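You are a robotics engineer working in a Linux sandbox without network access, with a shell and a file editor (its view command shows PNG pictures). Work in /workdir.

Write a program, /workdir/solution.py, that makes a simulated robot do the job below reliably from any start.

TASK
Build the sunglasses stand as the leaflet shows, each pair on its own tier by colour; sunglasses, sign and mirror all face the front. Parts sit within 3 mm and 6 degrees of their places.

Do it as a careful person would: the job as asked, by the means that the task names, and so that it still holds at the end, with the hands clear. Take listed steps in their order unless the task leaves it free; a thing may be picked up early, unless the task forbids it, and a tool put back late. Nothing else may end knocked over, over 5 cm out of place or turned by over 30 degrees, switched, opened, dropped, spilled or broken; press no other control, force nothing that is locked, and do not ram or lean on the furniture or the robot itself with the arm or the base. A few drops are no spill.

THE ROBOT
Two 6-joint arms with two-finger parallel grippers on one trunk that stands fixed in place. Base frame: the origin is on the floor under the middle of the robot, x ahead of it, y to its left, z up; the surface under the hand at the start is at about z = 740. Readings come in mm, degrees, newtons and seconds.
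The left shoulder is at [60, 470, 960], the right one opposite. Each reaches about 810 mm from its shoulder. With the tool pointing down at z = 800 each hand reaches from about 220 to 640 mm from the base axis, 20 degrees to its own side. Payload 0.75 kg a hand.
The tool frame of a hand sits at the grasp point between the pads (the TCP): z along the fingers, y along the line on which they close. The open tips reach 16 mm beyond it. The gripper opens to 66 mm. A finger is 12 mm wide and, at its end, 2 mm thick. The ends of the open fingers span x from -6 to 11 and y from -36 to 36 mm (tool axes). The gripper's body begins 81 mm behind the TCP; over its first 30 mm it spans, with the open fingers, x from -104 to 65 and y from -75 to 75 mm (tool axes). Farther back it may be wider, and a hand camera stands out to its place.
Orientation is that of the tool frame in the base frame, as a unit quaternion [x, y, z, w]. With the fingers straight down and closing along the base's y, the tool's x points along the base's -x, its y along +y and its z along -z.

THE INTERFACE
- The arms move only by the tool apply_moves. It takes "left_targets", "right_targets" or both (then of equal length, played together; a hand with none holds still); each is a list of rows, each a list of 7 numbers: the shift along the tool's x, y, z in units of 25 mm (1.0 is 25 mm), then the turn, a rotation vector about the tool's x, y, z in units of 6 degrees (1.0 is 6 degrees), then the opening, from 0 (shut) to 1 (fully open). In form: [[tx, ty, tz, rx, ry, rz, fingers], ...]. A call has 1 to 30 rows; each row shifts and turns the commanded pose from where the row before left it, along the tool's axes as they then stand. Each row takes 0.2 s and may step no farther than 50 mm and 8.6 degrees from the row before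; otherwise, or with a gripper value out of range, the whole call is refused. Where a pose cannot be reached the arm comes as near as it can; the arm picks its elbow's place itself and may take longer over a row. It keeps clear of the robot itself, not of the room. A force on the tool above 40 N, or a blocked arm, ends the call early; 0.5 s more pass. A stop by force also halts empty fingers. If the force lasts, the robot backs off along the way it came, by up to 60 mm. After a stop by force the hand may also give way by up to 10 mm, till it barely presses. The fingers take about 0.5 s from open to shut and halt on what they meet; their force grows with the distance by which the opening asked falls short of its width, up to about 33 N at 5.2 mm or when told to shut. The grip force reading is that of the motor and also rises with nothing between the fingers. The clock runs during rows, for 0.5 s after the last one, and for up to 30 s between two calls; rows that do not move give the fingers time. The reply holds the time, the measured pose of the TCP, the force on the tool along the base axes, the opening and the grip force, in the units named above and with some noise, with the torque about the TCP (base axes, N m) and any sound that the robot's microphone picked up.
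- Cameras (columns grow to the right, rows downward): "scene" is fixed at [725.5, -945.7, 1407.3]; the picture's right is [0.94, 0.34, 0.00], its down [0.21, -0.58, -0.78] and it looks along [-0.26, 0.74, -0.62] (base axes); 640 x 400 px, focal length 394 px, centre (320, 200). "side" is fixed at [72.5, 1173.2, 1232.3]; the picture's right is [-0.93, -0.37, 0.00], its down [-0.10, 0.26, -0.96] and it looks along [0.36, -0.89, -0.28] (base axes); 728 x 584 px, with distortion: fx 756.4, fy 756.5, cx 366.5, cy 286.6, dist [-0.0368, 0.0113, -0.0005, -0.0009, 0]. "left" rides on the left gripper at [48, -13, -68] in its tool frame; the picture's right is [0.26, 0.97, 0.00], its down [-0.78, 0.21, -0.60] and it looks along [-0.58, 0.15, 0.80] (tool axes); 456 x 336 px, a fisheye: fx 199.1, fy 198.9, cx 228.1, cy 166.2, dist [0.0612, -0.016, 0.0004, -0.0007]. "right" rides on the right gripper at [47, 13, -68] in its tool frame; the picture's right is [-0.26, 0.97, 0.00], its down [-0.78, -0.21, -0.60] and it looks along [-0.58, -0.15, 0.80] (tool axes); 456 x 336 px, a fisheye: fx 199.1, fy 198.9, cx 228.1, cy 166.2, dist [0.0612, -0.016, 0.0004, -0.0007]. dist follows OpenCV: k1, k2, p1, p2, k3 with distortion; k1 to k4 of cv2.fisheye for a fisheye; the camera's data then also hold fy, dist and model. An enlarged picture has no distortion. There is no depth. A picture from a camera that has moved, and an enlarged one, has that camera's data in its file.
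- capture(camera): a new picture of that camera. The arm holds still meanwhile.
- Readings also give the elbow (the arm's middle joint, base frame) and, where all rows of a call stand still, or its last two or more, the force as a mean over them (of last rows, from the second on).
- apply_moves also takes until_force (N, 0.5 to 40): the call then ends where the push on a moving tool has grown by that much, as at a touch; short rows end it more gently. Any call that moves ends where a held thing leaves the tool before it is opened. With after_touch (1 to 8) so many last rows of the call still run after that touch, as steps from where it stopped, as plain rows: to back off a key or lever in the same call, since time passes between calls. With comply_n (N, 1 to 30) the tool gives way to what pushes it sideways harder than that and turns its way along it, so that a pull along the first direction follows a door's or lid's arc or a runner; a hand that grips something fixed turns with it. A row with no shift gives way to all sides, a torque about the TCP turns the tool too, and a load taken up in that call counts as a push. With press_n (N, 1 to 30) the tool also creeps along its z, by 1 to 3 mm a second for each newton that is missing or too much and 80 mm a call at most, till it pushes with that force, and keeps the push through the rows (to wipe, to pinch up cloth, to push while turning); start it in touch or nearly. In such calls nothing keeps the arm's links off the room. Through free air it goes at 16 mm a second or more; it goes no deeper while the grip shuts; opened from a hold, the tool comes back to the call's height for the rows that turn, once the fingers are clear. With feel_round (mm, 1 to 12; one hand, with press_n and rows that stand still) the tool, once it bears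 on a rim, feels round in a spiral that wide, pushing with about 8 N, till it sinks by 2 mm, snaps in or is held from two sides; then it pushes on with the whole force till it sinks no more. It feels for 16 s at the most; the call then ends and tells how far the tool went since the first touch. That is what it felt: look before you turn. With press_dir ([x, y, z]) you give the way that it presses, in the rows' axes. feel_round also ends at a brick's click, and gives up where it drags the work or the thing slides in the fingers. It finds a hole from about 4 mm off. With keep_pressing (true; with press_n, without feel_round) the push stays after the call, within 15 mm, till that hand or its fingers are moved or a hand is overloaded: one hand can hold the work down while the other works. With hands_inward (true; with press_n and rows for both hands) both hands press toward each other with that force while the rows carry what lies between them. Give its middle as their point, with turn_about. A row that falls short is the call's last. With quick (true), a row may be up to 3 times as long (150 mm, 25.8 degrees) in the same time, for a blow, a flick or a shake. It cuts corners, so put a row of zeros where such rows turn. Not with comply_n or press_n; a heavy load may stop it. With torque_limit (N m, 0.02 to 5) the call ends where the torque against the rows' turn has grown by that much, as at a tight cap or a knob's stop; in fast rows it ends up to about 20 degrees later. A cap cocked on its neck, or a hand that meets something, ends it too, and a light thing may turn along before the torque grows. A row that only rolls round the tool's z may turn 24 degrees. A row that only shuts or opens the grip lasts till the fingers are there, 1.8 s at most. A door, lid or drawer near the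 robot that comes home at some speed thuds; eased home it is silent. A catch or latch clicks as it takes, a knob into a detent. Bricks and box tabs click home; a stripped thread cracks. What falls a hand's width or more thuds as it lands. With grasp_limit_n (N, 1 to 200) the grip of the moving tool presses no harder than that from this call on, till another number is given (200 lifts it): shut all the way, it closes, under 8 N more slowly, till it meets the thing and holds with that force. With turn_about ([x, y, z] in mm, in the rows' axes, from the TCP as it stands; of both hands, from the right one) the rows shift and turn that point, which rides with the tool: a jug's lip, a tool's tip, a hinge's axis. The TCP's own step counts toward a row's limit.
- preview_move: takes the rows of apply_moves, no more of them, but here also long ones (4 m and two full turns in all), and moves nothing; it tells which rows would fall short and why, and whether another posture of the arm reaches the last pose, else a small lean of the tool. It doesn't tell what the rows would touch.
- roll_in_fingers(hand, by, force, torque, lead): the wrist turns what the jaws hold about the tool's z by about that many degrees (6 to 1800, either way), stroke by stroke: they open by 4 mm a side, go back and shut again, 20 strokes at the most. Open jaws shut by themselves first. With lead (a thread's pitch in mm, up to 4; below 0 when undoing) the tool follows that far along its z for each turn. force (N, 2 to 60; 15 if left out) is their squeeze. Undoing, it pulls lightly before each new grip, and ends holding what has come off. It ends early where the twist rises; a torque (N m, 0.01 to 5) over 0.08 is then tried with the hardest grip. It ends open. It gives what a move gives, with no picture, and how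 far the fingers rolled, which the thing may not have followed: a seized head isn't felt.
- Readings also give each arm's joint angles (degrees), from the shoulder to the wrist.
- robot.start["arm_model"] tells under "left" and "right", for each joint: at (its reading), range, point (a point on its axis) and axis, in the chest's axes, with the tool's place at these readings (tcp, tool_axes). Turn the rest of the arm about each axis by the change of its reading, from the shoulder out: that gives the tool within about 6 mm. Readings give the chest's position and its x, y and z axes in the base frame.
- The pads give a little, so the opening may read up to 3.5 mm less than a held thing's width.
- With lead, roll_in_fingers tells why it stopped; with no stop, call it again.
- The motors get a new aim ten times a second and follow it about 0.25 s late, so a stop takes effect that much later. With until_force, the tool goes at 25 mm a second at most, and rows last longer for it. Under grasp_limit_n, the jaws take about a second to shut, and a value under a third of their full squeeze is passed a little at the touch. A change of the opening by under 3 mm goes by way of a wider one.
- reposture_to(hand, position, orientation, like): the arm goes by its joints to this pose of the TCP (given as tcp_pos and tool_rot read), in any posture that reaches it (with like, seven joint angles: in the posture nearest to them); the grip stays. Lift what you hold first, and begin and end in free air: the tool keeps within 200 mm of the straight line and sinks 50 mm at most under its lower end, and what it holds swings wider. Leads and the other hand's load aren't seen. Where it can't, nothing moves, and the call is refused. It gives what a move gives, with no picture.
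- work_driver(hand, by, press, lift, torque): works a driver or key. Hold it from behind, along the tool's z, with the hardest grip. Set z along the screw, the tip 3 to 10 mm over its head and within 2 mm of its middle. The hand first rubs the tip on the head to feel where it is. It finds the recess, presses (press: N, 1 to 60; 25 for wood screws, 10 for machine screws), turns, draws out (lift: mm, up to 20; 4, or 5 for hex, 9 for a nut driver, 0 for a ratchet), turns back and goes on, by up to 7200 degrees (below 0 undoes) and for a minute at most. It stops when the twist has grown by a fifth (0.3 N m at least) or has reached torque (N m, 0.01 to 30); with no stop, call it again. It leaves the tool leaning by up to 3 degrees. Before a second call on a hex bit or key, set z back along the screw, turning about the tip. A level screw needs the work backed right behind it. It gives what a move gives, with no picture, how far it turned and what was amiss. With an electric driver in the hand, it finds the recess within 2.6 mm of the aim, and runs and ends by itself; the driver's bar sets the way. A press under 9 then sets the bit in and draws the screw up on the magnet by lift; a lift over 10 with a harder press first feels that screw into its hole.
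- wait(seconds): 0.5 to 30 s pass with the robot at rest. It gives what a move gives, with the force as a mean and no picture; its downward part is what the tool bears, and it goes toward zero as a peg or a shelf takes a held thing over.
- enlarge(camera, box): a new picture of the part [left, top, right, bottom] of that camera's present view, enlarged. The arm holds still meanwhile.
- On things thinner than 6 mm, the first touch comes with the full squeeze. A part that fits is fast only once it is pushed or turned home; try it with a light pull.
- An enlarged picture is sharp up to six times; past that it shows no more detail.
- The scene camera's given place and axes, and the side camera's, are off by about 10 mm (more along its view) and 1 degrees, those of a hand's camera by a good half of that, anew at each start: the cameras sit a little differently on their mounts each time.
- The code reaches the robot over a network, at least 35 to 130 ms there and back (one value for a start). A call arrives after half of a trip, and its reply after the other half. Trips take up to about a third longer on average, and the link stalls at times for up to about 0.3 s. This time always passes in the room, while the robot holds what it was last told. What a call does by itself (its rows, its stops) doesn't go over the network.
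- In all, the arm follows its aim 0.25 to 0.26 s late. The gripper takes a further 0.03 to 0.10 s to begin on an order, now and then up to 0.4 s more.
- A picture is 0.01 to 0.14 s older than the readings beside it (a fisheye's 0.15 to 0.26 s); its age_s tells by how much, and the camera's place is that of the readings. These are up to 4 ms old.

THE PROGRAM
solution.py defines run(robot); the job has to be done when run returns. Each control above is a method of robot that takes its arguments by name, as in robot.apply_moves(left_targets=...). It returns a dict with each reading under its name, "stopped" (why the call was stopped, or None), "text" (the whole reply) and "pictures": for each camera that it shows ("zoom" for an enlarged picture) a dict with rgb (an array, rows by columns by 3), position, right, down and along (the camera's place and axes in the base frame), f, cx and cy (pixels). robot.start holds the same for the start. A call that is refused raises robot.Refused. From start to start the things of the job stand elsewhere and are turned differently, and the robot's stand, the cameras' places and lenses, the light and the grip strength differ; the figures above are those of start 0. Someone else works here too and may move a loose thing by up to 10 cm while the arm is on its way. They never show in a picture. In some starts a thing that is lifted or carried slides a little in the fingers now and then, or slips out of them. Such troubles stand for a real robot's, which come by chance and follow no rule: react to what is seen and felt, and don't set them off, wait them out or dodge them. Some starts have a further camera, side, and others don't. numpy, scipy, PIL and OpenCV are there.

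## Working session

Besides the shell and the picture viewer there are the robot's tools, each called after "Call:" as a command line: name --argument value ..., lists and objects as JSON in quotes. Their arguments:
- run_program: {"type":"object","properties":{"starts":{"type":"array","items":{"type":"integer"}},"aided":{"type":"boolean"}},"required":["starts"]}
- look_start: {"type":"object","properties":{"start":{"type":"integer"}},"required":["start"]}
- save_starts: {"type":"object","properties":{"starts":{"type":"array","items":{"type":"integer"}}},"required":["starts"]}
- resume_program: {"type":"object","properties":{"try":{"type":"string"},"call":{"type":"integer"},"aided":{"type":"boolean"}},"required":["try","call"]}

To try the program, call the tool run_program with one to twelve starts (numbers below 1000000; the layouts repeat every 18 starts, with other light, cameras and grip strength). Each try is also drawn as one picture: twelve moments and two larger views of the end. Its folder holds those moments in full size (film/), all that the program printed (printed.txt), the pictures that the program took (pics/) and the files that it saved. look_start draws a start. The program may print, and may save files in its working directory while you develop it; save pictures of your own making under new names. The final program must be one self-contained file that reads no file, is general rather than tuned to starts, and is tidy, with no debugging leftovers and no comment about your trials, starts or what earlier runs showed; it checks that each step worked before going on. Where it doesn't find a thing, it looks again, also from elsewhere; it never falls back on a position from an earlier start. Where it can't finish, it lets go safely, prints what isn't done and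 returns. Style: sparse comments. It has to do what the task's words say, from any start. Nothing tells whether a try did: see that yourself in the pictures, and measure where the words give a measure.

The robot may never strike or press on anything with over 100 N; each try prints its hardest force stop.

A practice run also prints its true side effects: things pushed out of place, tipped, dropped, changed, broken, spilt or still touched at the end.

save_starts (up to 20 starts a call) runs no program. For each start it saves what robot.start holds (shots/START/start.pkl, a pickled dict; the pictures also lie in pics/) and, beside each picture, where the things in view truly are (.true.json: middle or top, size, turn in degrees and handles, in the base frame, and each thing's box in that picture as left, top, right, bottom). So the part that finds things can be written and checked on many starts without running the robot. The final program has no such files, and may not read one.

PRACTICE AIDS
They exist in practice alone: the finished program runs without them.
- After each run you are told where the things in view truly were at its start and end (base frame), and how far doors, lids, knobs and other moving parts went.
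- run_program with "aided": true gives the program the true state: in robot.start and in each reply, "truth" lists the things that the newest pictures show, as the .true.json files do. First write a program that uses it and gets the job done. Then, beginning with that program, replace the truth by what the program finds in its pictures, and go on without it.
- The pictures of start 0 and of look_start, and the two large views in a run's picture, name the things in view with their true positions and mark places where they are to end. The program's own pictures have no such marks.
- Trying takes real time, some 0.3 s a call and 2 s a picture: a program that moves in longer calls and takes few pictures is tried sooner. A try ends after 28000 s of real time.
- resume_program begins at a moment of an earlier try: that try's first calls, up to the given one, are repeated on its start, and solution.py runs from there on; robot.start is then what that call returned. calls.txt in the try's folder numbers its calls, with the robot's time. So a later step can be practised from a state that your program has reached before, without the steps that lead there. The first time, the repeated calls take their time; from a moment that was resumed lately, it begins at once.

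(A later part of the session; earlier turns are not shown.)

```bash
cd /workdir; cat src/f_world.py src/g_plan.py src/dbg.py
```

```text
from c_parts import *  #D
from e_arm import *  #D

# ---------------------------------------------------------------- what is known of the arms and the parts

CALIBRATION_DOUBT = np.r_[[2.5, 2, 2, 3, 2, 3], [0, 0.15, 0.3, 0.5, 0.8, 0], [3, 3, 3, 0.3, 0.3, 0.3], LOCAL_DOUBT,
                          [4, 4, 9, 0.6, 0.6, 0.6]]
PROPPED = np.array([0, 0, 7, 5, 5, 0])
MODEL_DOUBT = np.array([0.15, 0.15, 0.2, 0.2, 0.2, 0.15])


def on_table(shift, turn):
    return np.array([shift, shift, 0.2, 0.1, 0.1, turn])


def lying(T, rest):
    """The pose near T in which a part lies on the table in this way."""
    level = T @ inv(rest)
    return flat(*level[:2, 3], TABLE, heading(level[:3, 0])) @ rest


class Part:
    """A thing and its pose: in the base frame, or in the tool's frame while a hand holds it."""

    def __init__(self, kind, shape, T, span):
        self.kind, self.shape, self.T, self.span = kind, shape, T, span
        self.hand, self.built, self.score, self.unseen = None, False, 0.0, 0
        self.parent = self.place = self.shuns = None

    def where(self):
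        return self.hand.tool() @ self.T if self.hand else self.T


class World:
    """One Kalman filter over both arms' calibration and the poses of all parts."""

    def __init__(self, arms):
        self.arms, self.parts, self.cov = arms, [], np.zeros((0, 0))
        for arm in arms:
            arm.span, arm.seen_from = self.extend(CALIBRATION), arm.q
            self.cov[arm.span, arm.span] = np.diag(CALIBRATION_DOUBT ** 2)

    def extend(self, n):
        self.cov = np.pad(self.cov, (0, n))
        return slice(len(self.cov) - n, len(self.cov))

    def add(self, kind, T, doubt):
        part = Part(kind, SHAPES[kind], T, self.extend(6))
        self.parts.append(part)
        self.put(part, T, doubt)
        return part

    def put(self, part, T, doubt, hand=None, link=None):
        """Sets a part's pose anew; link tells how it moves with the filter's other numbers."""
        part.T, part.hand = T, hand
        link = np.zeros((6, len(self.cov))) if link is None else link
        shared = link @ self.cov
        own = shared @ link.T
        self.cov[part.span], self.cov[:, part.span] = shared, shared.T
        self.cov[part.span, part.span] = own
        self.blur([part], doubt)

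    def tie(self, part, parent, T, doubt):
        """Sets a part at the pose T in another's frame."""
        link = np.zeros((6, len(self.cov)))
        link[:, parent.span] = adjoint(inv(T))
        self.put(part, parent.T @ T, doubt, None, link)

    def blur(self, parts, doubt):
        """Adds a shared doubt, given along the axes of the base or, for a held part, at the fingertips."""
        frame, root = pose(PINCH if parts[0].hand else parts[0].T[:3, 3]), np.zeros((len(self.cov), 6))
        for part in parts:
            root[part.span] = adjoint(inv(part.T) @ frame) * doubt
        self.cov += root @ root.T

    def age(self, arm, kept=1.0):
        """The part of an arm's error that the calibration lacks changes as the arm moves or bears a load."""
        way = norm((arm.q - arm.seen_from) * [1, 1, 1, 0.7, 0.7, 0.4])
        kept *= np.exp(-(way / 50) ** 2 - way / 400 - 0.001)
        rows = np.arange(arm.span.start, arm.span.stop)
        local = rows[LOCAL]
        self.cov[local] *= kept
        self.cov[:, local] *= kept
        self.cov[local, local] += (1 - kept ** 2) * LOCAL_DOUBT ** 2
        self.cov[rows, rows] += (1 - kept ** 2) * (0.01 * CALIBRATION_DOUBT) ** 2
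        arm.cal[LOCAL] *= kept
        arm.seen_from = arm.q

    def predict(self, arm, part):
        """A part's pose in an arm's camera, and how that depends on the filter's numbers."""
        link = np.zeros((6, len(self.cov)))
        if part.span:
            link[:, part.span] = np.eye(6)
        if part.hand is arm:
            T = inv(arm.eye()) @ part.T
            link[:, arm.span][:, MOUNT] = -adjoint(inv(T))
        else:
            T = inv(arm.camera()) @ part.T
            link[:, arm.span] = -adjoint(inv(part.T)) @ arm.sensitivity()
        return T, link

    def absorb(self, arm, part, fit):
        total = np.zeros(len(self.cov))
        for _ in range(2):
            T, link = self.predict(arm, part)
            sight = unit(inv(T)[:3, 3] - part.shape.centre)
            floor = np.diag(MODEL_DOUBT ** 2)
            floor[:3, :3] += np.outer(sight, sight) * (0.003 * norm(T[:3, 3])) ** 2
            floor *= max(1, fit.strain / 2.5) ** 4
            shared = self.cov @ link.T
            gain = shared @ np.linalg.inv(np.eye(6) + fit.info @ (link @ shared + floor))
            step = gain @ (fit.info @ (twist(inv(T) @ fit.T) + link @ total) + fit.pull) - total
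            total += step
            for other in self.arms:
                other.cal += step[other.span]
            for other in self.parts:
                other.T = other.T @ nudge(step[other.span])
        self.cov -= gain @ fit.info @ shared.T
        self.cov = (self.cov + self.cov.T) / 2
        part.score = fit.score

    def screens(self, arm, part):
        """The solids that may hide a part from an arm's camera, in that camera's frame."""
        view = inv(arm.camera())
        solids = [moved(fingers(other.width, -38 if other is arm else -60).screen, view @ other.tool())
                  for other in self.arms]
        target = app(view @ part.where(), part.shape.centre)
        for other in self.parts:
            T = view @ other.where()
            centre = app(T, other.shape.centre)
            along = np.clip(centre @ target / (target @ target), 0, 1)
            if other is not part and norm(centre - along * target) < other.shape.radius + along * part.shape.radius:
                solids.append(moved(other.shape.screen, T))
        return np.concatenate(solids)

    def fit(self, arm, pic, part, extra=0.0):
        T, link = self.predict(arm, part)
        cov = 2 * link @ self.cov @ link.T + np.diag((2 * MODEL_DOUBT) ** 2) + extra
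        return Fit(pic, part.shape, T, cov, self.screens(arm, part))

    def locate_camera(self, arm, pic):
        """Finds how the camera sits on the hand, from a picture of the fingers."""
        tips = Part("fingers", fingers(arm.width), np.eye(4), None)
        tips.hand, pic.blind[:] = arm, False
        T, link = self.predict(arm, tips)
        fit = Fit(pic, tips.shape, T, link @ self.cov @ link.T + np.diag(MODEL_DOUBT ** 2), tips.shape.core[:0])
        if fit.score > 0.4:
            self.absorb(arm, tips, fit)
        return fit.score > 0.4

    def silhouettes(self, arm, pic, parts):
        mask, view = np.zeros(pic.rgb.shape[:2], np.uint8), inv(arm.camera())
        hulls = [app(inv(arm.eye()), points) for points in np.split(fingers(arm.width, -45).edges[:, :3], 2)]
        for part in parts:
            hulls += list(app(view @ part.where(), part.shape.corners).reshape(-1, 8, 3))
        for points in hulls:
            if points[:, 2].min() > 1:
                cv2.fillConvexPoly(mask, cv2.convexHull(pic.project(points).clip(-9000, 9000).astype(np.int32)), 1)
        return cv2.dilate(mask, np.ones((5, 5), np.uint8)) > 0

    def proposals(self, arm, pic, shape, rest, known, allowed):
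        """Poses on the table at which the shape's spots fall on unexplained patches of their own tint."""
        spots = shape.spots[shape.spots[:, 3:6] @ rest[2, :3] > -0.9]
        spots = spots[RNG.permutation(len(spots))[:90]]
        points, normals, tints = app(rest, spots[:, :3]), spots[:, 3:6] @ rest[:3, :3].T, spots[:, 6].astype(int)
        key, camera, period = tints.min(), arm.camera(), shape.period if abs(rest[2, 2]) > 0.99 else 360
        masks = {t: cv2.morphologyEx(np.uint8(pic.tints[t] > 0.5), cv2.MORPH_OPEN, np.ones((2, 2))) for t in set(tints)}
        pixels = np.argwhere(masks[key] & ~known)[:, ::-1]
        if len(pixels) < 60:
            return []
        costs = np.full((ANY + 1, *(pic.size[::-1] + 2)), 0.45, np.float32)
        for tint, mask in masks.items():
            gap = cv2.distanceTransform(1 - mask, cv2.DIST_L2, 3) * (camera[2, 3] - TABLE) / pic.f[0]
            costs[tint, 1:-1, 1:-1] = np.where(known, 0.45, np.minimum(gap / 4, 1))

        def cost(cloud):
            T = inv(camera) @ pose(np.c_[cloud[:, :2], np.full(len(cloud), TABLE)], spin(2, cloud[:, 2]))
            uv = np.clip(np.rint(pic.project(app(T, points))) + 1, 0, pic.size + 1).astype(int)
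            facing = (unit(inv(T)[:, None, :3, 3] - points) * normals).sum(2) > 0.1
            weight = np.where(facing, 1, 0.3 if shape.plain else 0.01)
            return (weight * costs[tints, uv[..., 1], uv[..., 0]]).sum(1) / weight.sum(1)

        yaw, anchor = RNG.uniform(0, 360, 2000), RNG.choice(points[tints == key], 2000)
        rays = pic.rays(RNG.choice(pixels, 2000)) @ camera[:3, :3].T
        hits = camera[:3, 3] + rays * (TABLE + anchor[:, 2:] - camera[2, 3]) / np.minimum(rays[:, 2:], -0.05)
        cloud = np.c_[(hits - (spin(2, yaw) @ anchor[..., None])[..., 0])[:, :2], yaw]
        for keep, jitter in ((24, 8), (18, 5), (12, 3), (8, 1.5), (6, 0)):
            cloud = cloud[allowed(cloud[:, :2])]
            if not len(cloud):
                return []
            value, leaders = cost(cloud), []
            while len(leaders) < keep and value.min() < (0.7 if jitter else 0.3):
                leaders.append(cloud[value.argmin()])
                offset = cloud - leaders[-1]
                turn = (offset[:, 2] + period / 2) % period - period / 2
                value[(norm(offset[:, :2], axis=1) < 0.25 * shape.radius) & (abs(turn) < 25)] = 1
            cloud = np.repeat(np.reshape(leaders, (-1, 3)), 40 if jitter else 1, 0)
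            spread = jitter * np.r_[[max(1, shape.radius / 90)] * 2, 1] * (np.arange(len(cloud)) % 40 > 0)[:, None]
            cloud = cloud + spread * RNG.normal(size=cloud.shape)
        return [flat(x, y, TABLE, yaw) @ rest for x, y, yaw in cloud]

    def guess(self, arm, pic, kind, T, slack):
        """Fits a shape near a pose that was proposed from this same picture; slack lets it lie less flat."""
        part = Part(kind, SHAPES[kind], T, None)
        seen, link = self.predict(arm, part)
        root = adjoint(inv(T) @ pose(app(T, part.shape.centre))) * (on_table(60, 30) + slack)
        sight, up = unit(inv(seen)[:3, 3] - part.shape.centre), T[2, :3]
        info = np.linalg.inv(2 * link @ self.cov @ link.T + root @ root.T + np.diag(MODEL_DOUBT ** 2))
        across = (np.eye(3) - np.outer(sight, sight)) @ adjoint(pose(-part.shape.centre))[:3]
        info += across.T @ across / (2.5 + (part.shape.radius / 70) ** 2) ** 2
        info[3:, 3:] += np.outer(up, up) / 5 ** 2
        return Fit(pic, part.shape, seen, np.linalg.inv(info), self.screens(arm, part))

    def search(self, arm, pic, wanted, allowed, slack=0):
        """Adds the parts that this picture shows, of the wanted (kind, resting pose) pairs."""
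        known, found = self.silhouettes(arm, pic, self.parts), []
        fits = [(self.guess(arm, pic, kind, T, slack), kind, rest) for kind, rest in wanted
                for T in self.proposals(arm, pic, SHAPES[kind], rest, known, allowed)]
        self.tried = [(f, k, arm.camera() @ f.T) for f, k, _ in fits if f.n]  #D
        for fit, kind, rest in sorted(fits, key=lambda f: -(f[0].score + f[0].weakest / 2) * f[0].fill):
            if fit.score < 0.44 or fit.weakest < 0.3 or fit.fill < 0.5 or fit.n < 40 or not self.missing(kind):
                continue
            if kind in SLOTS and fit.facing < 0.15:
                continue
            uv = pic.project(app(fit.T, SHAPES[kind].spots[:, :3]))
            shows = pic.inside(uv, 0)
            if not shows.any() or known[tuple(uv[shows].astype(int).T[::-1])].mean() > 0.45:
                continue
            part = Part(kind, SHAPES[kind], lying(arm.camera() @ fit.T, rest), None)
            if shows.mean() > 0.75:
                part = self.add(kind, part.T, on_table(60, 30) + (0.5 * PROPPED if kind == "leaflet" else slack))
                self.absorb(arm, part, fit)
                found.append(part)
            known |= self.silhouettes(arm, pic, [part])
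        return found

    def missing(self, kind):
        return COUNT[kind] - sum(part.kind == kind for part in self.parts)
from f_world import *  #D

# ---------------------------------------------------------------- room to move

FINGER = np.array([[x, y, z, r] for z, y, r, xs in (
    (14.5, 1.2, 1.5, (0, 3.3, 6.7)), (9, 2.9, 2.8, (-1.5, 3, 7.5)), (1, 4.9, 4, (-3, 2.5, 7.5)),
    (-10, 7.8, 6, (-5.5, 1.5, 8)), (-24, 11, 9.5, (-8, 8)), (-42, 13, 13, (-11, 10)), (-62, 13, 15, (-13, 12)))
    for x in xs])
BODY = np.array([[x, y, -98, 18] for x in (-14, 14) for y in (-60, -30, 0, 30, 60)] + [
    [-80, -16, -130, 30], [-80, 16, -130, 30], [-48, 0, -135, 22], [38, 0, -100, 12], [0, 0, -140, 35],
    [0, 0, -190, 40]])
ROOM = np.array([[0, 0, 500, 120, 600, 500], [0, 0, 455, 165, 520, 455], [0, 0, TABLE - 500, 2000, 2000, 500]])


def spheres(opening, arm=None, load=None):
    """The hand, and the corners and edges of what it carries, as spheres in the tool's frame."""
    finger = FINGER + [0, opening / 2, 0, 0]
    balls = [finger, finger * [1, -1, 1, 1], BODY, [[*app(arm.mount, [0, 0, -9]), 17] if arm else [53, 0, -75, 22]]]
    if load:
        shape, T = load
        points = np.r_[shape.corners[:24], shape.edges[::max(1, len(shape.edges) // 70), :3]]
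        balls.append(np.c_[app(T, points), np.zeros(len(points))])
    return np.vstack(balls)


def limb(arm, q, balls):
    """The hand's spheres and the forearm's in the base frame, for each posture: middles and radii."""
    _, places, _ = arm.chain(q + arm.error(q))
    forearm = np.linspace(places[..., 3, :], places[..., 2, :], 5, axis=-2)
    return np.concatenate([app(arm.tool(q), balls[:, :3]), forearm], -2), np.r_[balls[:, 3], [38] * 5]


class Obstacles:
    def __init__(self, things, balls=(np.zeros((0, 3)), []), room=ROOM):
        """From (shape, pose) pairs and spheres."""
        frames = [T @ shape.frames for shape, T in things]
        self.frames = inv(np.concatenate([pose(balls[0]), *frames, pose(room[:, :3])]))
        self.halves = np.concatenate([0 * balls[0], *(shape.halves for shape, T in things), room[:, 3:]])
        self.radii = np.pad(balls[1], (0, len(self.halves) - len(balls[1])))

    def distance(self, points, radii=0.0, table=True):
        """The least gap to any box, for each row of points."""
        middle = points.reshape(-1, 3).mean(0)
        reach = norm(points - middle, axis=-1).max() + np.max(radii) + 50 + self.radii
        near = norm(np.maximum(abs(app(self.frames, middle[None])[:, 0]) - self.halves, 0), axis=1) < reach
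        near[-1] &= table
        gap, flat_points = np.full(points.size // 3, 100.0), points.reshape(-1, 3).T.astype(np.float32)
        for rows in np.array_split(np.flatnonzero(near), 1 + near.sum() * len(gap) // 300000):
            frames, halves = self.frames[rows].astype(np.float32), self.halves[rows, :, None].astype(np.float32)
            out = abs(frames[:, :3, :3] @ flat_points + frames[:, :3, 3:]) - halves
            gaps = np.sqrt((np.maximum(out, 0) ** 2).sum(1)) + np.minimum(out.max(1), 0) - self.radii[rows, None]
            gap = np.minimum(gap, gaps.min(0, initial=100))
        return np.minimum((gap.reshape(points.shape[:-1]) - radii).min(-1), 50.0)

    def clearance(self, arm, q, balls, table=True):
        """The gap between the obstacles and the hand or forearm, for each posture."""
        return self.distance(*limb(arm, q, balls), table)


def reachable(arm, T):
    """The postures for these tool poses, and how much ease each has left (below 0: out of reach)."""
    q = arm.joints(T)
    apart = norm(T[..., :2, 3] - arm.shoulder[:2], axis=-1)
    return q, np.minimum(arm.ease(q), (apart - 190) / 3)


def route(arm, goal, obstacles, balls):
    """Joint waypoints to the goal that keep well clear of things, lifting or drawing back the hand as needed."""
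    nodes = [arm.q, goal]
    for T in arm.tool(np.array(nodes)):
        inward = unit((arm.shoulder - T[:3, 3]) * [1, 1, 0])
        shifts = [up * Z + back * inward for up, back in ((45, 0), (110, 0), (100, 60), (190, 110), (20, 130))]
        q, ease = reachable(arm, pose(shifts) @ T)
        nodes += list(q[ease > -4])
    nodes += [arm.home, np.r_[goal[0], arm.home[1:]], np.r_[arm.q[0], arm.home[1:]]]
    known = {}

    def length(i, j):
        return norm((nodes[i] - nodes[j]) * [1, 1, 1, 0.5, 0.5, 0.25]) + 6

    def risk(i, j):
        if (i, j) not in known:
            q = np.linspace(nodes[i], nodes[j], 3 + int(length(i, j) / 2.2))
            gap, tips = obstacles.clearance(arm, q, balls), arm.fk(q)[:, :3, 3]
            needed = np.minimum(22, np.min([g - 1 + 0.2 * norm(tips - p, axis=1) for g, p in ends], axis=0))
            known[i, j] = 12 * np.maximum(needed - gap, 0).max() + 1000 * (gap < np.minimum(needed - 2, 3)).any()
        return known[i, j]

    ends = list(zip(obstacles.clearance(arm, np.array(nodes[:2]), balls), arm.fk(np.array(nodes[:2]))[:, :3, 3]))
    paths = [(0, *via, 1) for n in range(3) for via in itertools.permutations(range(2, len(nodes)), n)]
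    best, chosen = 1000, None
    for cost, path in sorted((sum(length(*leg) for leg in itertools.pairwise(path)), path) for path in paths):
        for leg in itertools.pairwise(path):
            cost += risk(*leg) if cost < best else 0
        if cost < best:
            best, chosen = cost, path
    return chosen and [nodes[i] for i in chosen[1:]]


def pointing(yaw, tilt):
    """The tool's axes when it points down, leaning by tilt towards the heading yaw, with the camera trailing."""
    return spin(2, yaw) @ spin(1, -tilt) @ np.diag([-1.0, 1, -1])


def viewpoints(arm, target, distance, obstacles, balls, slope=0):
    """Postures from which the camera sees the target past the fingers, the steepest and easiest first."""
    turn, tilt, scale = lattice((0, -25, 25, -50, 50), (-10, 5, 20, 35, 50, 65), (1, 0.85, 1.2)).T
    R = pointing(heading(target - arm.shoulder) + turn, tilt)
    sight = unit([-0.24, 0.1 * arm.side, 1])
    T = pose(target - (R @ (arm.mount[:3, 3] + np.outer(distance * scale, sight))[..., None])[..., 0], R)
    q, ease = reachable(arm, T)
    cost = abs(tilt + 14 - slope) + 0.3 * abs(turn) + 100 * abs(scale - 1) + 3 * np.maximum(8 - ease, 0)
    for i in np.argsort(cost):
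        if ease[i] > 0 and obstacles.clearance(arm, q[i:i + 1], balls)[0] > 25:
            yield cost[i], q[i]


# ---------------------------------------------------------------- grips

ROUGH = 30


def pair(x, y, z, axis, width, cost=ROUGH):
    return [((x, y, z), axis, width, cost), ((-x, -y, z), axis, width, cost)]


def bar_pinches(high, end):
    return [((0, 0, high), Y, 24, 0), *pair(30, 0, high, Y, 24), *pair(end, 0, high, Y, 24, ROUGH + 10)]


def glasses_pinches(half):
    return [((0, 0, half + 8), Y, 6, 0), *pair(64, 0, half + 4, Y, 6),
            *(((x, y, half + 11), X, 3.2, ROUGH) for x in (-69.5, 69.5) for y in (30, 70))]


PINCHES = {  # where the pads meet the part, the axis along which they close, the width there, and a cost
    "plinth": [((0, 8, 30), X, 24, 0), ((0, 20, 50), X, 12, 25), ((0, 26, 62), Y, 22, 29),
               *(((0, 26, 60), spin(1, roll)[:, 0], 15, 40) for roll in (-18, 18))],
    "beam": [((0, 0, 7.5), X, 28, 0), ((0, 0, 19.5), Y, 48, 20), *pair(0, 42, 6.5, X, 28),
             *pair(8, 42, 6, Z, 12), *pair(-8, 42, 6, Z, 12), ((0, 0, 14), X, 28, ROUGH)],
    "temple bar": [*bar_pinches(7.5, 62), *pair(30, 0, 5, Z, 10), *pair(0, 7, 5, Z, 10),
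                   *pair(79.5, 0, 17.6, X, 7, 150)],
    "grooved bar": [*bar_pinches(9, 50), *pair(30, 8, 7.5, Z, 15), *pair(-30, 8, 7.5, Z, 15), *pair(0, 8, 7.5, Z, 15)],
    "post": [((0, 0, 40), X, 24, 0), ((0, 0, 40), Y, 48, 6), ((0, 0, 74), X, 12, 20), ((0, 0, 74), Y, 22, 20),
             ((0, 0, 15), X, 24, ROUGH), ((0, 0, 15), Y, 48, ROUGH)],
    "cap": [((0, 0, 40), Y, 37.7, 0), ((0, 0, 40), X, 51.7, 8), ((0, 0, 22), Y, 37.7, ROUGH),
            ((0, 0, 22), X, 51.7, ROUGH), *pair(10, 0, 26.7, Z, 53.5), *pair(0, 5, 26.7, Z, 53.5)],
    "sign": [((0, 0, 19), Y, 5, 0), *pair(31, 0, 17, Y, 5), ((0, 0, -2), Y, 5, ROUGH),
             *pair(26, 2.5, 9, Z, 38), *pair(-26, 2.5, 9, Z, 38)],
    "mirror": [((0, 0, 50), Y, 6.2, 0), *pair(36, 0, 46, Y, 6.2), *pair(38, 0, 22, Y, 6.2),
               *pair(0, 2.5, -6, X, 36), *pair(28, 2.5, 31, Z, 62), *pair(-28, 2.5, 31, Z, 62)],
    "yellow sunglasses": glasses_pinches(21.5), "teal sunglasses": glasses_pinches(21),
    "pink sunglasses": glasses_pinches(23)}


SKEWS = {"temple bar": {24: (20, 35, 44)}, "grooved bar": {24: (20, 35, 44)}, "beam": {28: (20, 35)},
         "post": {12: (20, 35), 24: (20,)}, "cap": {37.7: (20,)}}  # by the width between the pads


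class Grips:
    """All the ways to hold one kind of part: tool poses in its frame, leaning about the line between the pads.
    A part far out may be met askew: the shutting fingers then turn it."""

    def __init__(self, kind):
        rows = []
        for (point, axis, width, cost), side, tilt in itertools.product(PINCHES[kind], (1, -1), range(-180, 180, 9)):
            down = Y if axis is Z else unit(axis[2] * axis - Z)
            skews = SKEWS.get(kind, {}).get(width, ()) * (26 < abs(tilt) < 55)
            grip = pose(point, np.c_[np.cross(side * axis, down), side * axis, down] @ spin(1, tilt)) @ pose(-PINCH)
            for skew in (0, *skews, *np.negative(skews)):
                rows.append((about(point, skew) @ grip, grip, width, min(width + 14 + 0.75 * abs(skew), OPEN), skew,
                             cost + 1.5 * abs(skew)))
        columns = [np.array(column) for column in zip(*rows)]
        poses, openings = columns[0], columns[3]
        own, hands = Obstacles([(SHAPES[kind], np.eye(4))], room=ROOM[:0]), np.array([spheres(o) for o in openings])
        coming = behind(poses, np.array([[0], [15], [35]]))
        free = own.distance(app(coming, hands[..., :3]), hands[..., 3]).min(0) > 1
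        self.poses, self.squared, self.widths, self.openings, self.skews, self.costs = (c[free] for c in columns)
        self.firm = (self.costs < ROUGH) & (self.skews == 0)
        lowest = (app(self.squared, hands[free, :, :3])[..., 2] - hands[free, :, 3]).min(1)
        self.upright = (self.squared[:, 2, 2] < -0.55) & (lowest > 0.5) & (kind not in SLOTS)
        points, bodies = (app(self.poses, p[None]) for p in (PINCH, -120 * Z))
        crossed = abs(self.poses[:, :3, 1] @ self.poses[:, :3, 1].T) < 0.5
        apart = norm(points - points[:, 0], axis=2) > 20
        self.shareable = (crossed | apart) & (norm(bodies - bodies[:, 0], axis=2) > 195)


def access(arm, T, openings, obstacles, rise, margin=0, away=raised):
    """What it costs the open hand to go to each of these poses, as a rule from above (infinite where it cannot)."""
    cost, rows = np.full(len(T), np.inf), np.flatnonzero((T[:, 2, 2] < 0.2) & (abs(T[:, 2, 1]) < 0.5))
    q, ease = reachable(arm, away(T[rows], np.array([0, 0.25, 0.6, 1])[:, None] * rise))
    ease, tilt = ease.min(0), np.degrees(np.arctan2(T[rows, 2, 0], -T[rows, 2, 2]))
    usable = (ease > margin) & (abs(q[0] - q[-1]).max(1) < 50)
    for opening in set(openings[rows[usable]]):
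        some, balls = usable & (openings[rows] == opening), spheres(opening, arm)
        height = (app(T[rows[some]], balls[:, :3])[..., 2] - balls[:, 3] * np.where(balls[:, 3] > 5, 1.25, 1)).min(1)
        some[some] = height > TABLE + 0.5 + margin / 2
        if some.any():
            gap = obstacles.clearance(arm, q[:, some], balls, False).min(0)
            cost[rows[some]] = np.where(gap > 2 + margin / 2, 2.5 * np.maximum(12 - gap, 0), np.inf)
    cost[rows] += 1.5 * np.maximum(12 - ease, 0) + 8 * np.clip(4 - ease, 0, 4) + 0.12 * abs(tilt) + 0.1 * abs(tilt - 20)
    return cost
import pickle, time, os, numpy as np, cv2
ON = os.path.basename(os.path.dirname(os.getcwd())) == 'runs'
N = [0]; SHOT = [0]; MOVES = []; LOOKS = []; T0 = time.time()
def log(*a):
    if ON:
        with open('log.txt', 'a') as f: print('%4d' % (time.time() - T0), *a, file=f)
    else: print(*a)
np.set_printoptions(precision=1, suppress=True, linewidth=170)
def overlay(W, arm, pic, parts, name):
    import d_vision as D
    im = pic.rgb.copy()
    for p, col in parts:
        tr = D.Trace(pic, p.shape, W.predict(arm, p)[0], W.screens(arm, p), 3, 400)
        for u, v in tr.uv: cv2.circle(im, (int(round(u * 8)), int(round(v * 8))), 4, col, -1, cv2.LINE_AA, 3)
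    os.makedirs('o', exist_ok=True); cv2.imwrite('o/%s.jpg' % name, im[..., ::-1], [cv2.IMWRITE_JPEG_QUALITY, 90])
def short(k): return k.replace(' sunglasses', '').replace('temple bar', 'tbar').replace('grooved bar', 'gbar')
def looked(W, arm, pic, fits):
    JOB[0] = W
    if not ON: return
    N[0] += 1
    log('L%d' % N[0], arm.name[0], ' '.join('%s%s[%.2f %.2f %.2f n%d s%.1f]' % ('' if f.good else '!', short(p.kind), f.score, f.weakest, f.fill, f.n, f.strain) for p, f in fits.items()))
    overlay(W, arm, pic, [(p, (0, 255, 0) if f.good else (255, 0, 0)) for p, f in fits.items()], '%03d' % N[0])
    LOOKS.append(dict(n=N[0], shot=SHOT[0] - 1, arm=arm.name, f=pic.f, c=pic.c, white=pic.white, C=arm.camera(), eye=arm.eye(), width=arm.width, q=arm.q, parts=[(p.kind, p.where(), bool(p.hand), p.built, (fits[p].score, fits[p].n) if p in fits else (0, 0)) for p in W.parts]))
def found(W, arm, pic, parts):
    if not ON: return
    log('  found', ' '.join('%s%s %.2f' % (short(p.kind), p.T[:2, 3].round(), p.score) for p in parts))
    log('  tried', ' '.join('%s%s[%.2f %.2f %.2f]' % (short(k), T[:2, 3].round(), f.score, f.weakest, f.fill) for f, k, T in W.tried if f.score > .25))
    if parts: overlay(W, arm, pic, [(p, (0, 255, 255) if p in parts else (0, 255, 0)) for p in W.parts if p.hand in (None, arm)], '%03d' % N[0])
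def moved(arm, start, sent, path):
    MOVES.append(dict(arm=arm.name, start=start, sent=sent, path=np.array(path), cmd=arm.command, q=arm.q, force=arm.force, tau=arm.weight(arm.q), look=N[0]))
def save(W, name='state'):
    if not ON: return
    pickle.dump(dict(parts=[(p.kind, p.T, p.built) for p in W.parts], cal=[a.cal for a in W.arms], moves=MOVES, looks=LOOKS), open(name + '.pkl', 'wb'))

CALLS = [0]; LIMIT = [2400]; JOB = [None]
class Counted:
    def __init__(s, r): s.r = r; s.start = r.start; s.Refused = r.Refused
    def __getattr__(s, n):
        f = getattr(s.r, n)
        def g(**k):
            if time.time() - T0 > LIMIT[0]: save(JOB[0]); raise SystemExit('time limit')
            CALLS[0] += 1; out = f(**k)
            if out.get('stopped') or k.get('press_n'): log('  REPLY', out['stopped'], '|', ' '.join(l for l in out['text'].split('\n') if not l.startswith(('left_', 'right_', 'chest', 'time')))[:330])
            return out
        return g
def checkpoint(job, label=''):
    if not ON: return
    robot = job.arms[0].robot; shapes = [p.shape for p in job.parts]
    mis = job.mishaps; job.mishaps = None
    for a in job.arms: a.robot = None
    for p in job.parts: p.shape = None
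    os.makedirs('ck', exist_ok=True); pickle.dump(job, open('ck/%d.pkl' % CALLS[0], 'wb'))
    job.mishaps = mis
    for a in job.arms: a.robot = robot
    for p, s in zip(job.parts, shapes): p.shape = s
    log('CHECKPOINT', CALLS[0], label)
def restore(robot, run, call):
    import c_parts
    job = pickle.load(open('/workdir/runs/%s/ck/%d.pkl' % (run, call), 'rb')); CALLS[0] = call
    for a in job.arms: a.robot = Counted(robot) if robot else None
    job.mishaps = (c_parts.Trouble, np.linalg.LinAlgError) + ((robot.Refused,) if robot else ())
    for p in job.parts: p.shape = c_parts.SHAPES[p.kind]
    return job
```

```bash
cd /workdir; cat src/h_cell.py src/i_hands.py
```

```text
from g_plan import *  #D
import dbg  #D

# ---------------------------------------------------------------- looking and moving

RESTS = {kind: SHAPES[kind].rests() for kind in PINCHES if kind != "plinth"}
MOVABLE = set(RESTS) - set(SLOTS)
SLID = np.array([2.1, 0.35, 2.1, 1, 3.5, 0.9])


def in_workspace(xy):
    return (abs(xy - [540, -60]) < [340, 720]).all(1)


def frame(arm, target, half):
    """The corners of a square round the target that faces the arm's camera."""
    return target + half * lattice((-1, 1), (-1, 1), (0,)) @ arm.camera()[:3, :3].T


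class Cell(World):
    """The two arms at the table: they look, find things and move without touching them."""

    def __init__(self, robot):
        super().__init__([Arm(robot, "right"), Arm(robot, "left")])
        self.lost, self.drawn, self.unsure, self.surveyed = [], set(), [], False
        for arm in self.arms:
            arm.home = arm.ik(pose((310, arm.side * 540, 1040), pointing(arm.side * 15, 0)))

    def obstacles(self, *but, more=(), **others):
        things = [(part.shape, part.T) for part in self.parts if not part.hand and part not in but]
        return Obstacles(things + [*more], **others)

    def hand(self, arm):
        return spheres(max(arm.opening, arm.width), arm, arm.held and (arm.held.shape, arm.held.T))

    def other(self, arm):
        return self.arms[arm is self.arms[0]]

    def travel(self, arm, goal, alone=True):
        """Takes an arm to a posture by a free way; unless both are to work together, the other makes room."""
        other = self.other(arm)
        if alone and abs(other.q - other.home).max() > 5:
            self.travel(other, other.home, False)
        if arm.adrift:
            arm.anchor()
        path = route(arm, goal, self.obstacles(balls=limb(other, other.q, self.hand(other))), self.hand(arm))
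        if not path:
            raise Trouble("no free way for the %s arm" % arm.name)
        if arm.move(path):
            raise Trouble("the %s arm was stopped on its way" % arm.name)

    def reach(self, arm, T, pace=0.5, push=None, partly=False):
        """Moves the tool to the pose T in a straight line or, with partly, as far that way as it can go."""
        here = arm.tool()
        way = twist(inv(here) @ T)
        n = 1 + int(max(norm(way[:3]) / (6 if partly else 12), norm(way[3:]) / 4))
        q, ease = reachable(arm, np.array([here @ nudge(way * (i + 1) / n) for i in range(n)]))
        q = q[np.minimum.accumulate(ease) > (-5 if partly else -9)]
        if len(q) < n and not partly:
            raise Trouble("out of the %s arm's reach" % arm.name)
        if len(q) and arm.move(q[(len(q) + 1) % 2::2] if partly else q, pace, push):
            raise Trouble("the %s arm was stopped" % arm.name)

    def lift(self, arm, height, pace=0.5):
        self.reach(arm, raised(arm.tool(), height), pace, partly=True)

    def look(self, arm, points, *first):
        """Takes a picture of these points and refines the poses of the known parts in it; tells which fitted."""
        pic = arm.zoom(points)
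        self.age(arm)
        middle, fits, absent = np.mean(points, 0), {}, []
        nearest = sorted(self.parts, key=lambda p: norm(app(p.where(), p.shape.centre) - middle))
        for part in [*first, *(p for p in nearest if p not in first and p.hand in (None, arm))]:
            cam = app(self.predict(arm, part)[0], part.shape.edges[::9, :3])
            if len(fits) < 7 and (pic.inside(pic.project(cam)) & (cam[:, 2] > 15)).mean() > 0.25 * (part not in first):
                fits[part] = fit = self.track(arm, pic, part)
                plain = fit.expected > 0.5 and np.median(cam[:, 2]) < 430 and part.kind not in ("holder", "leaflet")
                if plain and not (fit.good or part.built or part.hand) and fit.score < 0.3 and fit.fill < 0.75:
                    absent.append(part)
        dbg.looked(self, arm, pic, fits)  #D
        for part in absent:
            self.forget(part)
        if any(self.missing(kind) for kind in SHAPES):
            self.discover(arm, pic)
        return [part for part, fit in fits.items() if fit.good]

    def track(self, arm, pic, part):
        """Fits a part where it should be, and also a little farther off if it is held or may have been moved."""
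        fit = self.fit(arm, pic, part)
        if part.hand or (not fit.good and not part.built and fit.expected > 0.4):
            before = self.cov.copy()
            self.blur([part], SLID * (1 if fit.good else 3) if part.hand else on_table(9, 7))
            wider = self.fit(arm, pic, part)
            better = wider.score * wider.n > 1.02 * fit.score * fit.n + 2 if fit.good else wider.score > 0.42
            if wider.good and better:
                dbg.log("  wider", part.kind, fit.good and twist(inv(fit.T) @ wider.T), "%.2f %d" % (fit.score, fit.n))  #D
                fit = wider
            else:
                self.cov = before
        if fit.good:
            self.absorb(arm, part, fit)
        if part.kind in SLOTS and fit.score > 0.45 and fit.facing < -0.3 and not (part.hand or part.built):
            dbg.log("  flip", part.kind)  #D
            self.tie(part, part, HALF_TURN, on_table(0.5, 0.5))
        return fit

    def forget(self, part):
        dbg.log("  forget", part.kind, part.where()[:3, 3])  #D
        if part in self.parts:
            self.lost.append(part.where()[:3, 3])
            self.parts.remove(part)
        if part.hand:
            part.hand.held = None

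    def view(self, target, distance, slope=0, skip=0, arms=None):
        """Takes the better placed arm to where it sees the target; tells which, or None."""
        obstacles = self.obstacles()
        options = [(cost + 15 * (arm.side * target[1] < 0) + 40 * bool(arm.held), arm, q) for arm in arms or self.arms
                   for cost, q in itertools.islice(viewpoints(arm, target, distance, obstacles, self.hand(arm), slope),
                                                   skip, skip + 1)]
        if not options:
            return None
        _, arm, q = min(options, key=lambda option: option[0])
        self.travel(arm, q)
        return arm

    def scan(self, target, distance=330, slope=0, skip=0, span=0.58):
        arm = self.view(target, distance, slope, skip)
        if arm:
            self.look(arm, frame(arm, target, span * distance))

    def discover(self, arm, pic):
        """Looks for missing parts: upright at first, and lying in any way once something has been lost."""
        wanted = [(kind, rest) for kind in SHAPES if self.missing(kind) and kind != "holder"
                  for rest in [pose((0, 0, HOLDER_TOP * (kind in SLOTS))), *RESTS.get(kind, []) * bool(self.lost)]]
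        found = self.search(arm, pic, wanted, in_workspace, PROPPED * bool(self.lost))
        for part in [part for part in found if part.kind in SLOTS and part.T[2, 2] > 0.9][:1]:
            self.place_holder(part)
        self.unsure += [part for part in found if self.lost and part.kind in RESTS
                        and not (part.kind in SLOTS and part.T[2, 2] > 0.9)]
        dbg.found(self, arm, pic, found)  #D

    def identify(self, part):
        """Looks closely, from several sides, which way up a part lies that may have fallen, and whether it lies flat."""
        kind, shape, size = part.kind, part.shape, part.shape.high - part.shape.low
        flipped = [part.T @ pose(shape.centre, R) @ pose(-shape.centre) for R in Rotation.create_group("O").as_matrix()
                   if abs(abs(R @ size) - size).max() < 3 and (shape.period == 360 or R[0].sum() > 0)]

        def height(T):
            return app(T, shape.corners)[:, 2].min() - TABLE
        poses = [lying(T, rest) for T in flipped for rest in (np.eye(4), *RESTS[kind]) if abs(rest[2, 2] - T[2, 2]) < 0.4
                 and max(rest[2, :3] @ T[2, :3], (rest @ HALF_TURN)[2, :3] @ T[2, :3] * (shape.period == 180)) > 0.9]
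        level = np.arange(len(poses) + len(flipped)) < len(poses)
        poses += [raised(T, max(-height(T), 0)) for T in flipped]
        doubts = [on_table(7, 5) + PROPPED * (not flat) for flat in level]
        evidence, scores = np.zeros((2, len(poses)))
        for slope, skip in ((15, 0), (50, 1), (40, 4)):
            if not (arm := self.view(app(part.T, shape.centre), 130 + shape.radius, slope, skip)):
                continue
            pic = arm.zoom(app(part.T, shape.corners), 0.08)
            self.age(arm)
            self.parts.remove(part)
            for i, T in enumerate(poses):
                root = adjoint(inv(T) @ pose(app(T, shape.centre))) * doubts[i]
                fit = self.fit(arm, pic, Part(kind, shape, T, None), root @ root.T)
                if fit.good and height(arm.camera() @ fit.T) > -3.5:
                    poses[i], doubts[i] = arm.camera() @ fit.T, 0.4 * doubts[i]
                    evidence[i] += (fit.score - 0.2) * fit.fill * np.sqrt(fit.extent) * (1 if level[i] else 0.9)
                    scores[i] = max(scores[i], fit.score)
            self.parts.append(part)
            best = evidence.argmax()
            self.put(part, poses[best], doubts[best] + 1)
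            dbg.looked(self, arm, pic, {part: self.fit(arm, pic, part)})  #D
        dbg.log("IDENTIFY", kind, evidence, level.sum(), scores.round(2).tolist(), part.T[2])  #D
        if scores.max() < 0.42:
            self.forget(part)

    def the(self, kind):
        return next((part for part in self.parts if part.kind == kind), None)

    def place_holder(self, part):
        """The holder stands under the sign or the mirror, with the other of the two in its second slot."""
        holder = self.the("holder") or self.add("holder", part.T, np.ones(6))
        self.tie(holder, part, inv(SLOTS[part.kind]), on_table(0.5, 0.5))
        for kind in set(SLOTS) - {part.kind} - self.drawn:
            self.tie(self.the(kind) or self.add(kind, part.T, np.ones(6)), holder, SLOTS[kind], on_table(0.5, 0.5))

    def calibrate(self, arm):
        """Looks at the fingers, half shut and open; against a poor background, again from elsewhere."""
        for turn in (0, 20, -20):
            seen = []
            for opening in (24, OPEN):
                arm.jaws(opening)
                seen.append(self.locate_camera(arm, arm.enlarge([120, 60, 336, 276])))
            dbg.log("MOUNT", arm.name, seen, arm.cal[MOUNT])  #D
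            if all(seen):
                return
            self.travel(arm, arm.home + [turn, 0, 0, 0, 0, 0])

    def survey(self):
        for arm in self.arms:
            self.calibrate(arm)
        for x, y in [(360, 330), (380, 110), (560, 110), (560, 350)]:
            self.scan(np.array([x, y, TABLE + 15]))
        for y in (240, 450, 0, -250, -500):
            if self.missing("leaflet"):
                self.scan(np.array([740, y, TABLE + 130]), 500, 65, span=0.7)
        for x, y in [(560, -110), (360, -130), (350, -350), (370, -550), (530, -520), (520, -320), (690, -520),
                     (690, -310), (690, -110)]:
            self.scan(np.array([x, y, TABLE + 15]))
        for part in [part for part in self.parts if part.score < 0.55 and part.kind in MOVABLE]:
            if part in self.parts and any(self.missing(kind) for kind in RESTS):
                self.parts.remove(part)  # it may have been taken for a part like it
                self.scan(part.T[:3, 3], 290)
        self.surveyed = True

    def find_missing(self):
        """Looks for what is missing, first near where it was lost, then all over and from other sides."""
        spots = lattice((330, 490, 650), range(450, -601, -175), (TABLE + 15,))
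        near = np.r_[self.lost[-1][:2] if self.lost else (400, 500), TABLE + 15]
        spots = sorted(spots, key=lambda spot: norm(spot - near))
        ways = ((330, 0, 0), (300, 40, 1), (420, 50, 2))
        looks = [(spot, *way) for some in ([near], spots[:4], spots[4:]) for way in ways for spot in some]
        for look in looks:
            while self.unsure:
                if (part := self.unsure.pop()) in self.parts and not (part.hand or part.built):
                    self.identify(part)
            if not any(self.missing(kind) for kind in SHAPES):
                return
            self.scan(*look)
from h_cell import *  #D

# ---------------------------------------------------------------- picking and placing

GRIPS = {kind: Grips(kind) for kind in PINCHES}
HOVER = 55
IN_GRIP = np.array([0.7, 0.15, 0.7, 0.3, 1.5, 0.3])


class Hands(Cell):
    """Picks parts up, slides them, sets them down and passes them from hand to hand."""

    def costs(self, kind, T, obstacles, rise=HOVER, only=True, away=raised):
        """What each grip of each arm costs on a part that lies at T."""
        grips = GRIPS[kind]
        costs = np.full((2, len(grips.costs)), np.inf)
        for arm, row, some in zip(self.arms, costs, np.broadcast_to(only, costs.shape)):
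            row[some] = access(arm, T @ grips.poses[some], grips.openings[some], obstacles, rise, 0, away)
        return costs + grips.costs

    def watch(self, arm, part, *others, around=None):
        points = app(part.where(), part.shape.corners)
        if around is not None:
            points = np.r_[points, app(around, lattice((-45, 45), (-45, 45), (-25, 10)))]
        return self.look(arm, points, part, *others)

    def check_held(self, arm, *others, around=None):
        part = arm.held
        self.blur([part], IN_GRIP)
        seen = self.watch(arm, part, *others, around=around)
        part.unseen = 0 if part in seen else part.unseen + 1
        if part.unseen:
            raise Trouble("the %s does not show in the hand" % part.kind)
        return seen

    def sight(self, arm, part):
        if part not in self.watch(arm, part):
            if not part.built:
                self.forget(part)
            raise Trouble("the %s is not where it was" % part.kind)

    def close_on(self, part, arm, g, skew=0):
        """Takes the open hand the last way to a grip and shuts it; a skewed hand turns the part square to the pads."""
        grips = GRIPS[part.kind]
        grip, width, opening = grips.squared[g], grips.widths[g], arm.opening
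        point = app(grip, PINCH)
        for _ in range(4):
            self.reach(arm, part.T @ about(point, skew) @ grip, 0.3)
            miss = app(inv(part.T) @ arm.tool(), PINCH) - point
            dbg.log("  at grip", miss)  #D
            if norm(miss[:2]) < 2 and abs(miss[2]) < 1.2:
                break
        arm.jaws(0)
        dbg.log("  width", arm.width, width)  #D
        if not -4.5 < arm.width - width < 2 + 0.4 * abs(skew) or arm.width < 1:
            arm.jaws(opening)
            raise Trouble("the fingers missed the %s" % part.kind)
        shift = app(inv(arm.tool()) @ part.T, point) - PINCH
        left = np.sign(skew) * np.clip(3 * (arm.width - width + 0.8), 0, abs(skew))
        doubt = np.array([2, 0.3, 2, 0.6, 2, 0.6]) + abs(skew) * np.array([0.05, 0.02, 0.03, 0.1, 0.05, 0.1])
        self.put(part, pose(shift * [1, 0, 1]) @ inv(about(point, left) @ grip), doubt, arm)
        arm.held, arm.grip, arm.wide = part, g, opening

    def grasp(self, part, arm, g, skew=0, away=raised):
        """Takes the open hand to a part by sight and grips it."""
        grips = GRIPS[part.kind]
        dbg.log("GRASP", part.kind, arm.name, g, part.T[:3, 3], "tilt", np.degrees(np.arcsin((part.T @ grips.poses[g])[2, 0])).round(), "skew", grips.skews[g], "at", app(grips.poses[g], PINCH))  #D
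        grip = about(app(grips.poses[g], PINCH), skew) @ grips.poses[g]
        arm.opening = grips.openings[g] + 0.5 * abs(skew)
        self.travel(arm, arm.joints(away(part.T @ grip, HOVER)))
        self.blur([part], on_table(1, 1))
        self.sight(arm, part)
        cost = access(arm, (part.T @ grip)[None], np.array([arm.opening]), self.obstacles(part), HOVER, -4, away)
        if np.isinf(cost[0]):
            raise Trouble("the %s has moved" % part.kind)
        self.reach(arm, away(part.T @ grip, 25))
        self.reach(arm, away(part.T @ grip, 5 + 0.4 * abs(grips.skews[g])))
        self.sight(arm, part)
        self.close_on(part, arm, g, skew + grips.skews[g])

    def pick(self, part, arm, g):
        self.grasp(part, arm, g)
        self.drawn.add(part.kind)
        self.lift(arm, HOVER - 10)
        self.check_held(arm)
        dbg.log("  held", twist(pose(-PINCH) @ part.T @ GRIPS[part.kind].squared[g] @ pose(PINCH)))  #D

    def carry(self, arm, goal, pace=0.2, push=None):
        """Takes the held part to a pose; tells by how much the readings miss it."""
        self.reach(arm, goal @ inv(arm.held.T), pace, push)
        miss = twist(inv(goal) @ arm.held.where())
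        dbg.log("  carry", " " if push is None else "T", miss, arm.force)  #D
        return miss

    def release(self, arm):
        part, T = arm.held, arm.held.where()
        arm.jaws(arm.wide)
        arm.held = None
        self.put(part, T, np.array([2, 2, 2, 1, 1, 1.5]))
        return part

    def drag(self, part, arm, g, goal, skew=0):
        """Slides a part over the table in the grip, without lifting it."""
        self.grasp(part, arm, g, skew)
        lead = np.zeros(3)
        try:
            for _ in range(4):
                self.carry(arm, pose(lead) @ goal, 0.15, 0)
                miss = (goal - part.where())[:3, 3] * [1, 1, 0]
                lead += 0.8 * miss
                if norm(miss) < 4 or norm(lead) > 40:
                    break
        finally:
            arm.relax()
            self.release(arm)
            height = TABLE + HOLDER_TOP * (part.kind in SLOTS)
            self.put(part, flat(*part.T[:2, 3], height, heading(part.T[:3, 0])), on_table(4, 4))
            if part.kind in SLOTS:
                self.place_holder(part)
        self.lift(arm, HOVER)
        self.watch(arm, part)

    def set_down(self, arm, goal):
        self.travel(arm, arm.joints(raised(goal, 35) @ inv(arm.held.T)))
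        self.check_held(arm)
        self.carry(arm, raised(goal, 6))
        self.carry(arm, goal, push=0)
        part = self.release(arm)
        self.put(part, flat(*part.T[:2, 3], TABLE, heading(part.T[:3, 0])), on_table(3, 2))
        self.lift(arm, HOVER)
        self.watch(arm, part)

    def meeting(self, giver, costs):
        """A pose in the air for the held part and a grip on it for the other hand, given what each grip costs."""
        part, taker, obstacles = giver.held, self.other(giver), self.obstacles()
        grips, own = GRIPS[part.kind], spheres(giver.wide, giver)
        own = Obstacles([], (app(inv(part.T), own[:, :3]), own[:, 3]), ROOM[:0])
        hands = np.array([spheres(opening, taker) for opening in grips.openings])
        gaps = own.distance(app(behind(grips.poses, np.array([[0], [20], [45]])), hands[..., :3]), hands[..., 3]).min(0)
        costs = np.where((gaps > 7) & (grips.skews == 0), costs + 2 * np.maximum(25 - gaps, 0), np.inf)
        T = pose(RNG.uniform((300, -200, 850), (540, 200, 1150), (5000, 3)), Rotation.random(5000, RNG).as_matrix())

        def effort(arm, tools):
            q, ease = reachable(arm, behind(tools, np.array([[0], [45]])))
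            ease = np.where(abs(q[0] - q[1]).max(1) < 30, ease.min(0), -1)
            return q, np.where(ease > 3, 1.5 * np.maximum(20 - ease, 0) + 15 * (1 + tools[:, 2, 2]), np.inf)

        q, cost = effort(giver, T @ inv(part.T))
        rows = np.flatnonzero(np.isfinite(cost))
        rows = rows[obstacles.clearance(giver, q[:, rows], self.hand(giver)).min(0) > 35]
        best = (np.inf,)
        for g in np.argsort(costs)[:60]:
            if costs[g] < best[0]:
                other_q, total = effort(taker, T[rows] @ grips.poses[g])
                total += cost[rows] + costs[g]
                for i in np.argsort(total)[:6]:
                    arms = Obstacles([], limb(giver, q[0, rows[i]], spheres(giver.wide, giver)[-len(BODY):]))
                    if (total[i] < best[0] and obstacles.clearance(taker, other_q[:, i], hands[g]).min() > 35
                            and arms.clearance(taker, other_q[:, i], hands[g][-len(BODY):]).min() > 25):
                        best = total[i], q[0, rows[i]], g
        if np.isinf(best[0]):
            raise Trouble("no way to pass the %s to the other hand" % part.kind)
        dbg.log("PASS", part.kind, giver.name, round(best[0]), "gap", gaps[best[2]].round(), giver.tool(best[1])[:3, 3], "at", app(grips.poses[best[2]], PINCH))  #D
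        return best[1:]

    def hand_over(self, giver, costs):
        part, taker = giver.held, self.other(giver)
        q, g = self.meeting(giver, costs)
        self.travel(giver, q)
        self.check_held(giver)
        hold, grip, taker.opening = part.T, GRIPS[part.kind].poses[g], GRIPS[part.kind].openings[g]
        self.put(part, part.where(), np.array([5, 5, 5, 2, 2, 2]))
        giver.held = None
        try:
            self.travel(taker, taker.joints(behind(part.T @ grip, 45)), False)
            for distance in (22, 4):
                if part not in self.watch(taker, part):
                    raise Trouble("the %s does not show in the other hand" % part.kind)
                self.reach(taker, behind(part.T @ grip, distance), 0.3)
            self.close_on(part, taker, g)
        except Trouble:
            if part not in self.parts:
                self.parts.append(part)
                self.lost.pop()
            self.put(part, hold, IN_GRIP, giver)
            giver.held = part
            self.reach(taker, behind(taker.tool(), 25))
            raise
        giver.jaws(giver.wide)
        self.reach(giver, behind(giver.tool(), 45), 0.3)
        self.travel(giver, giver.home, False)
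        self.check_held(taker)
```

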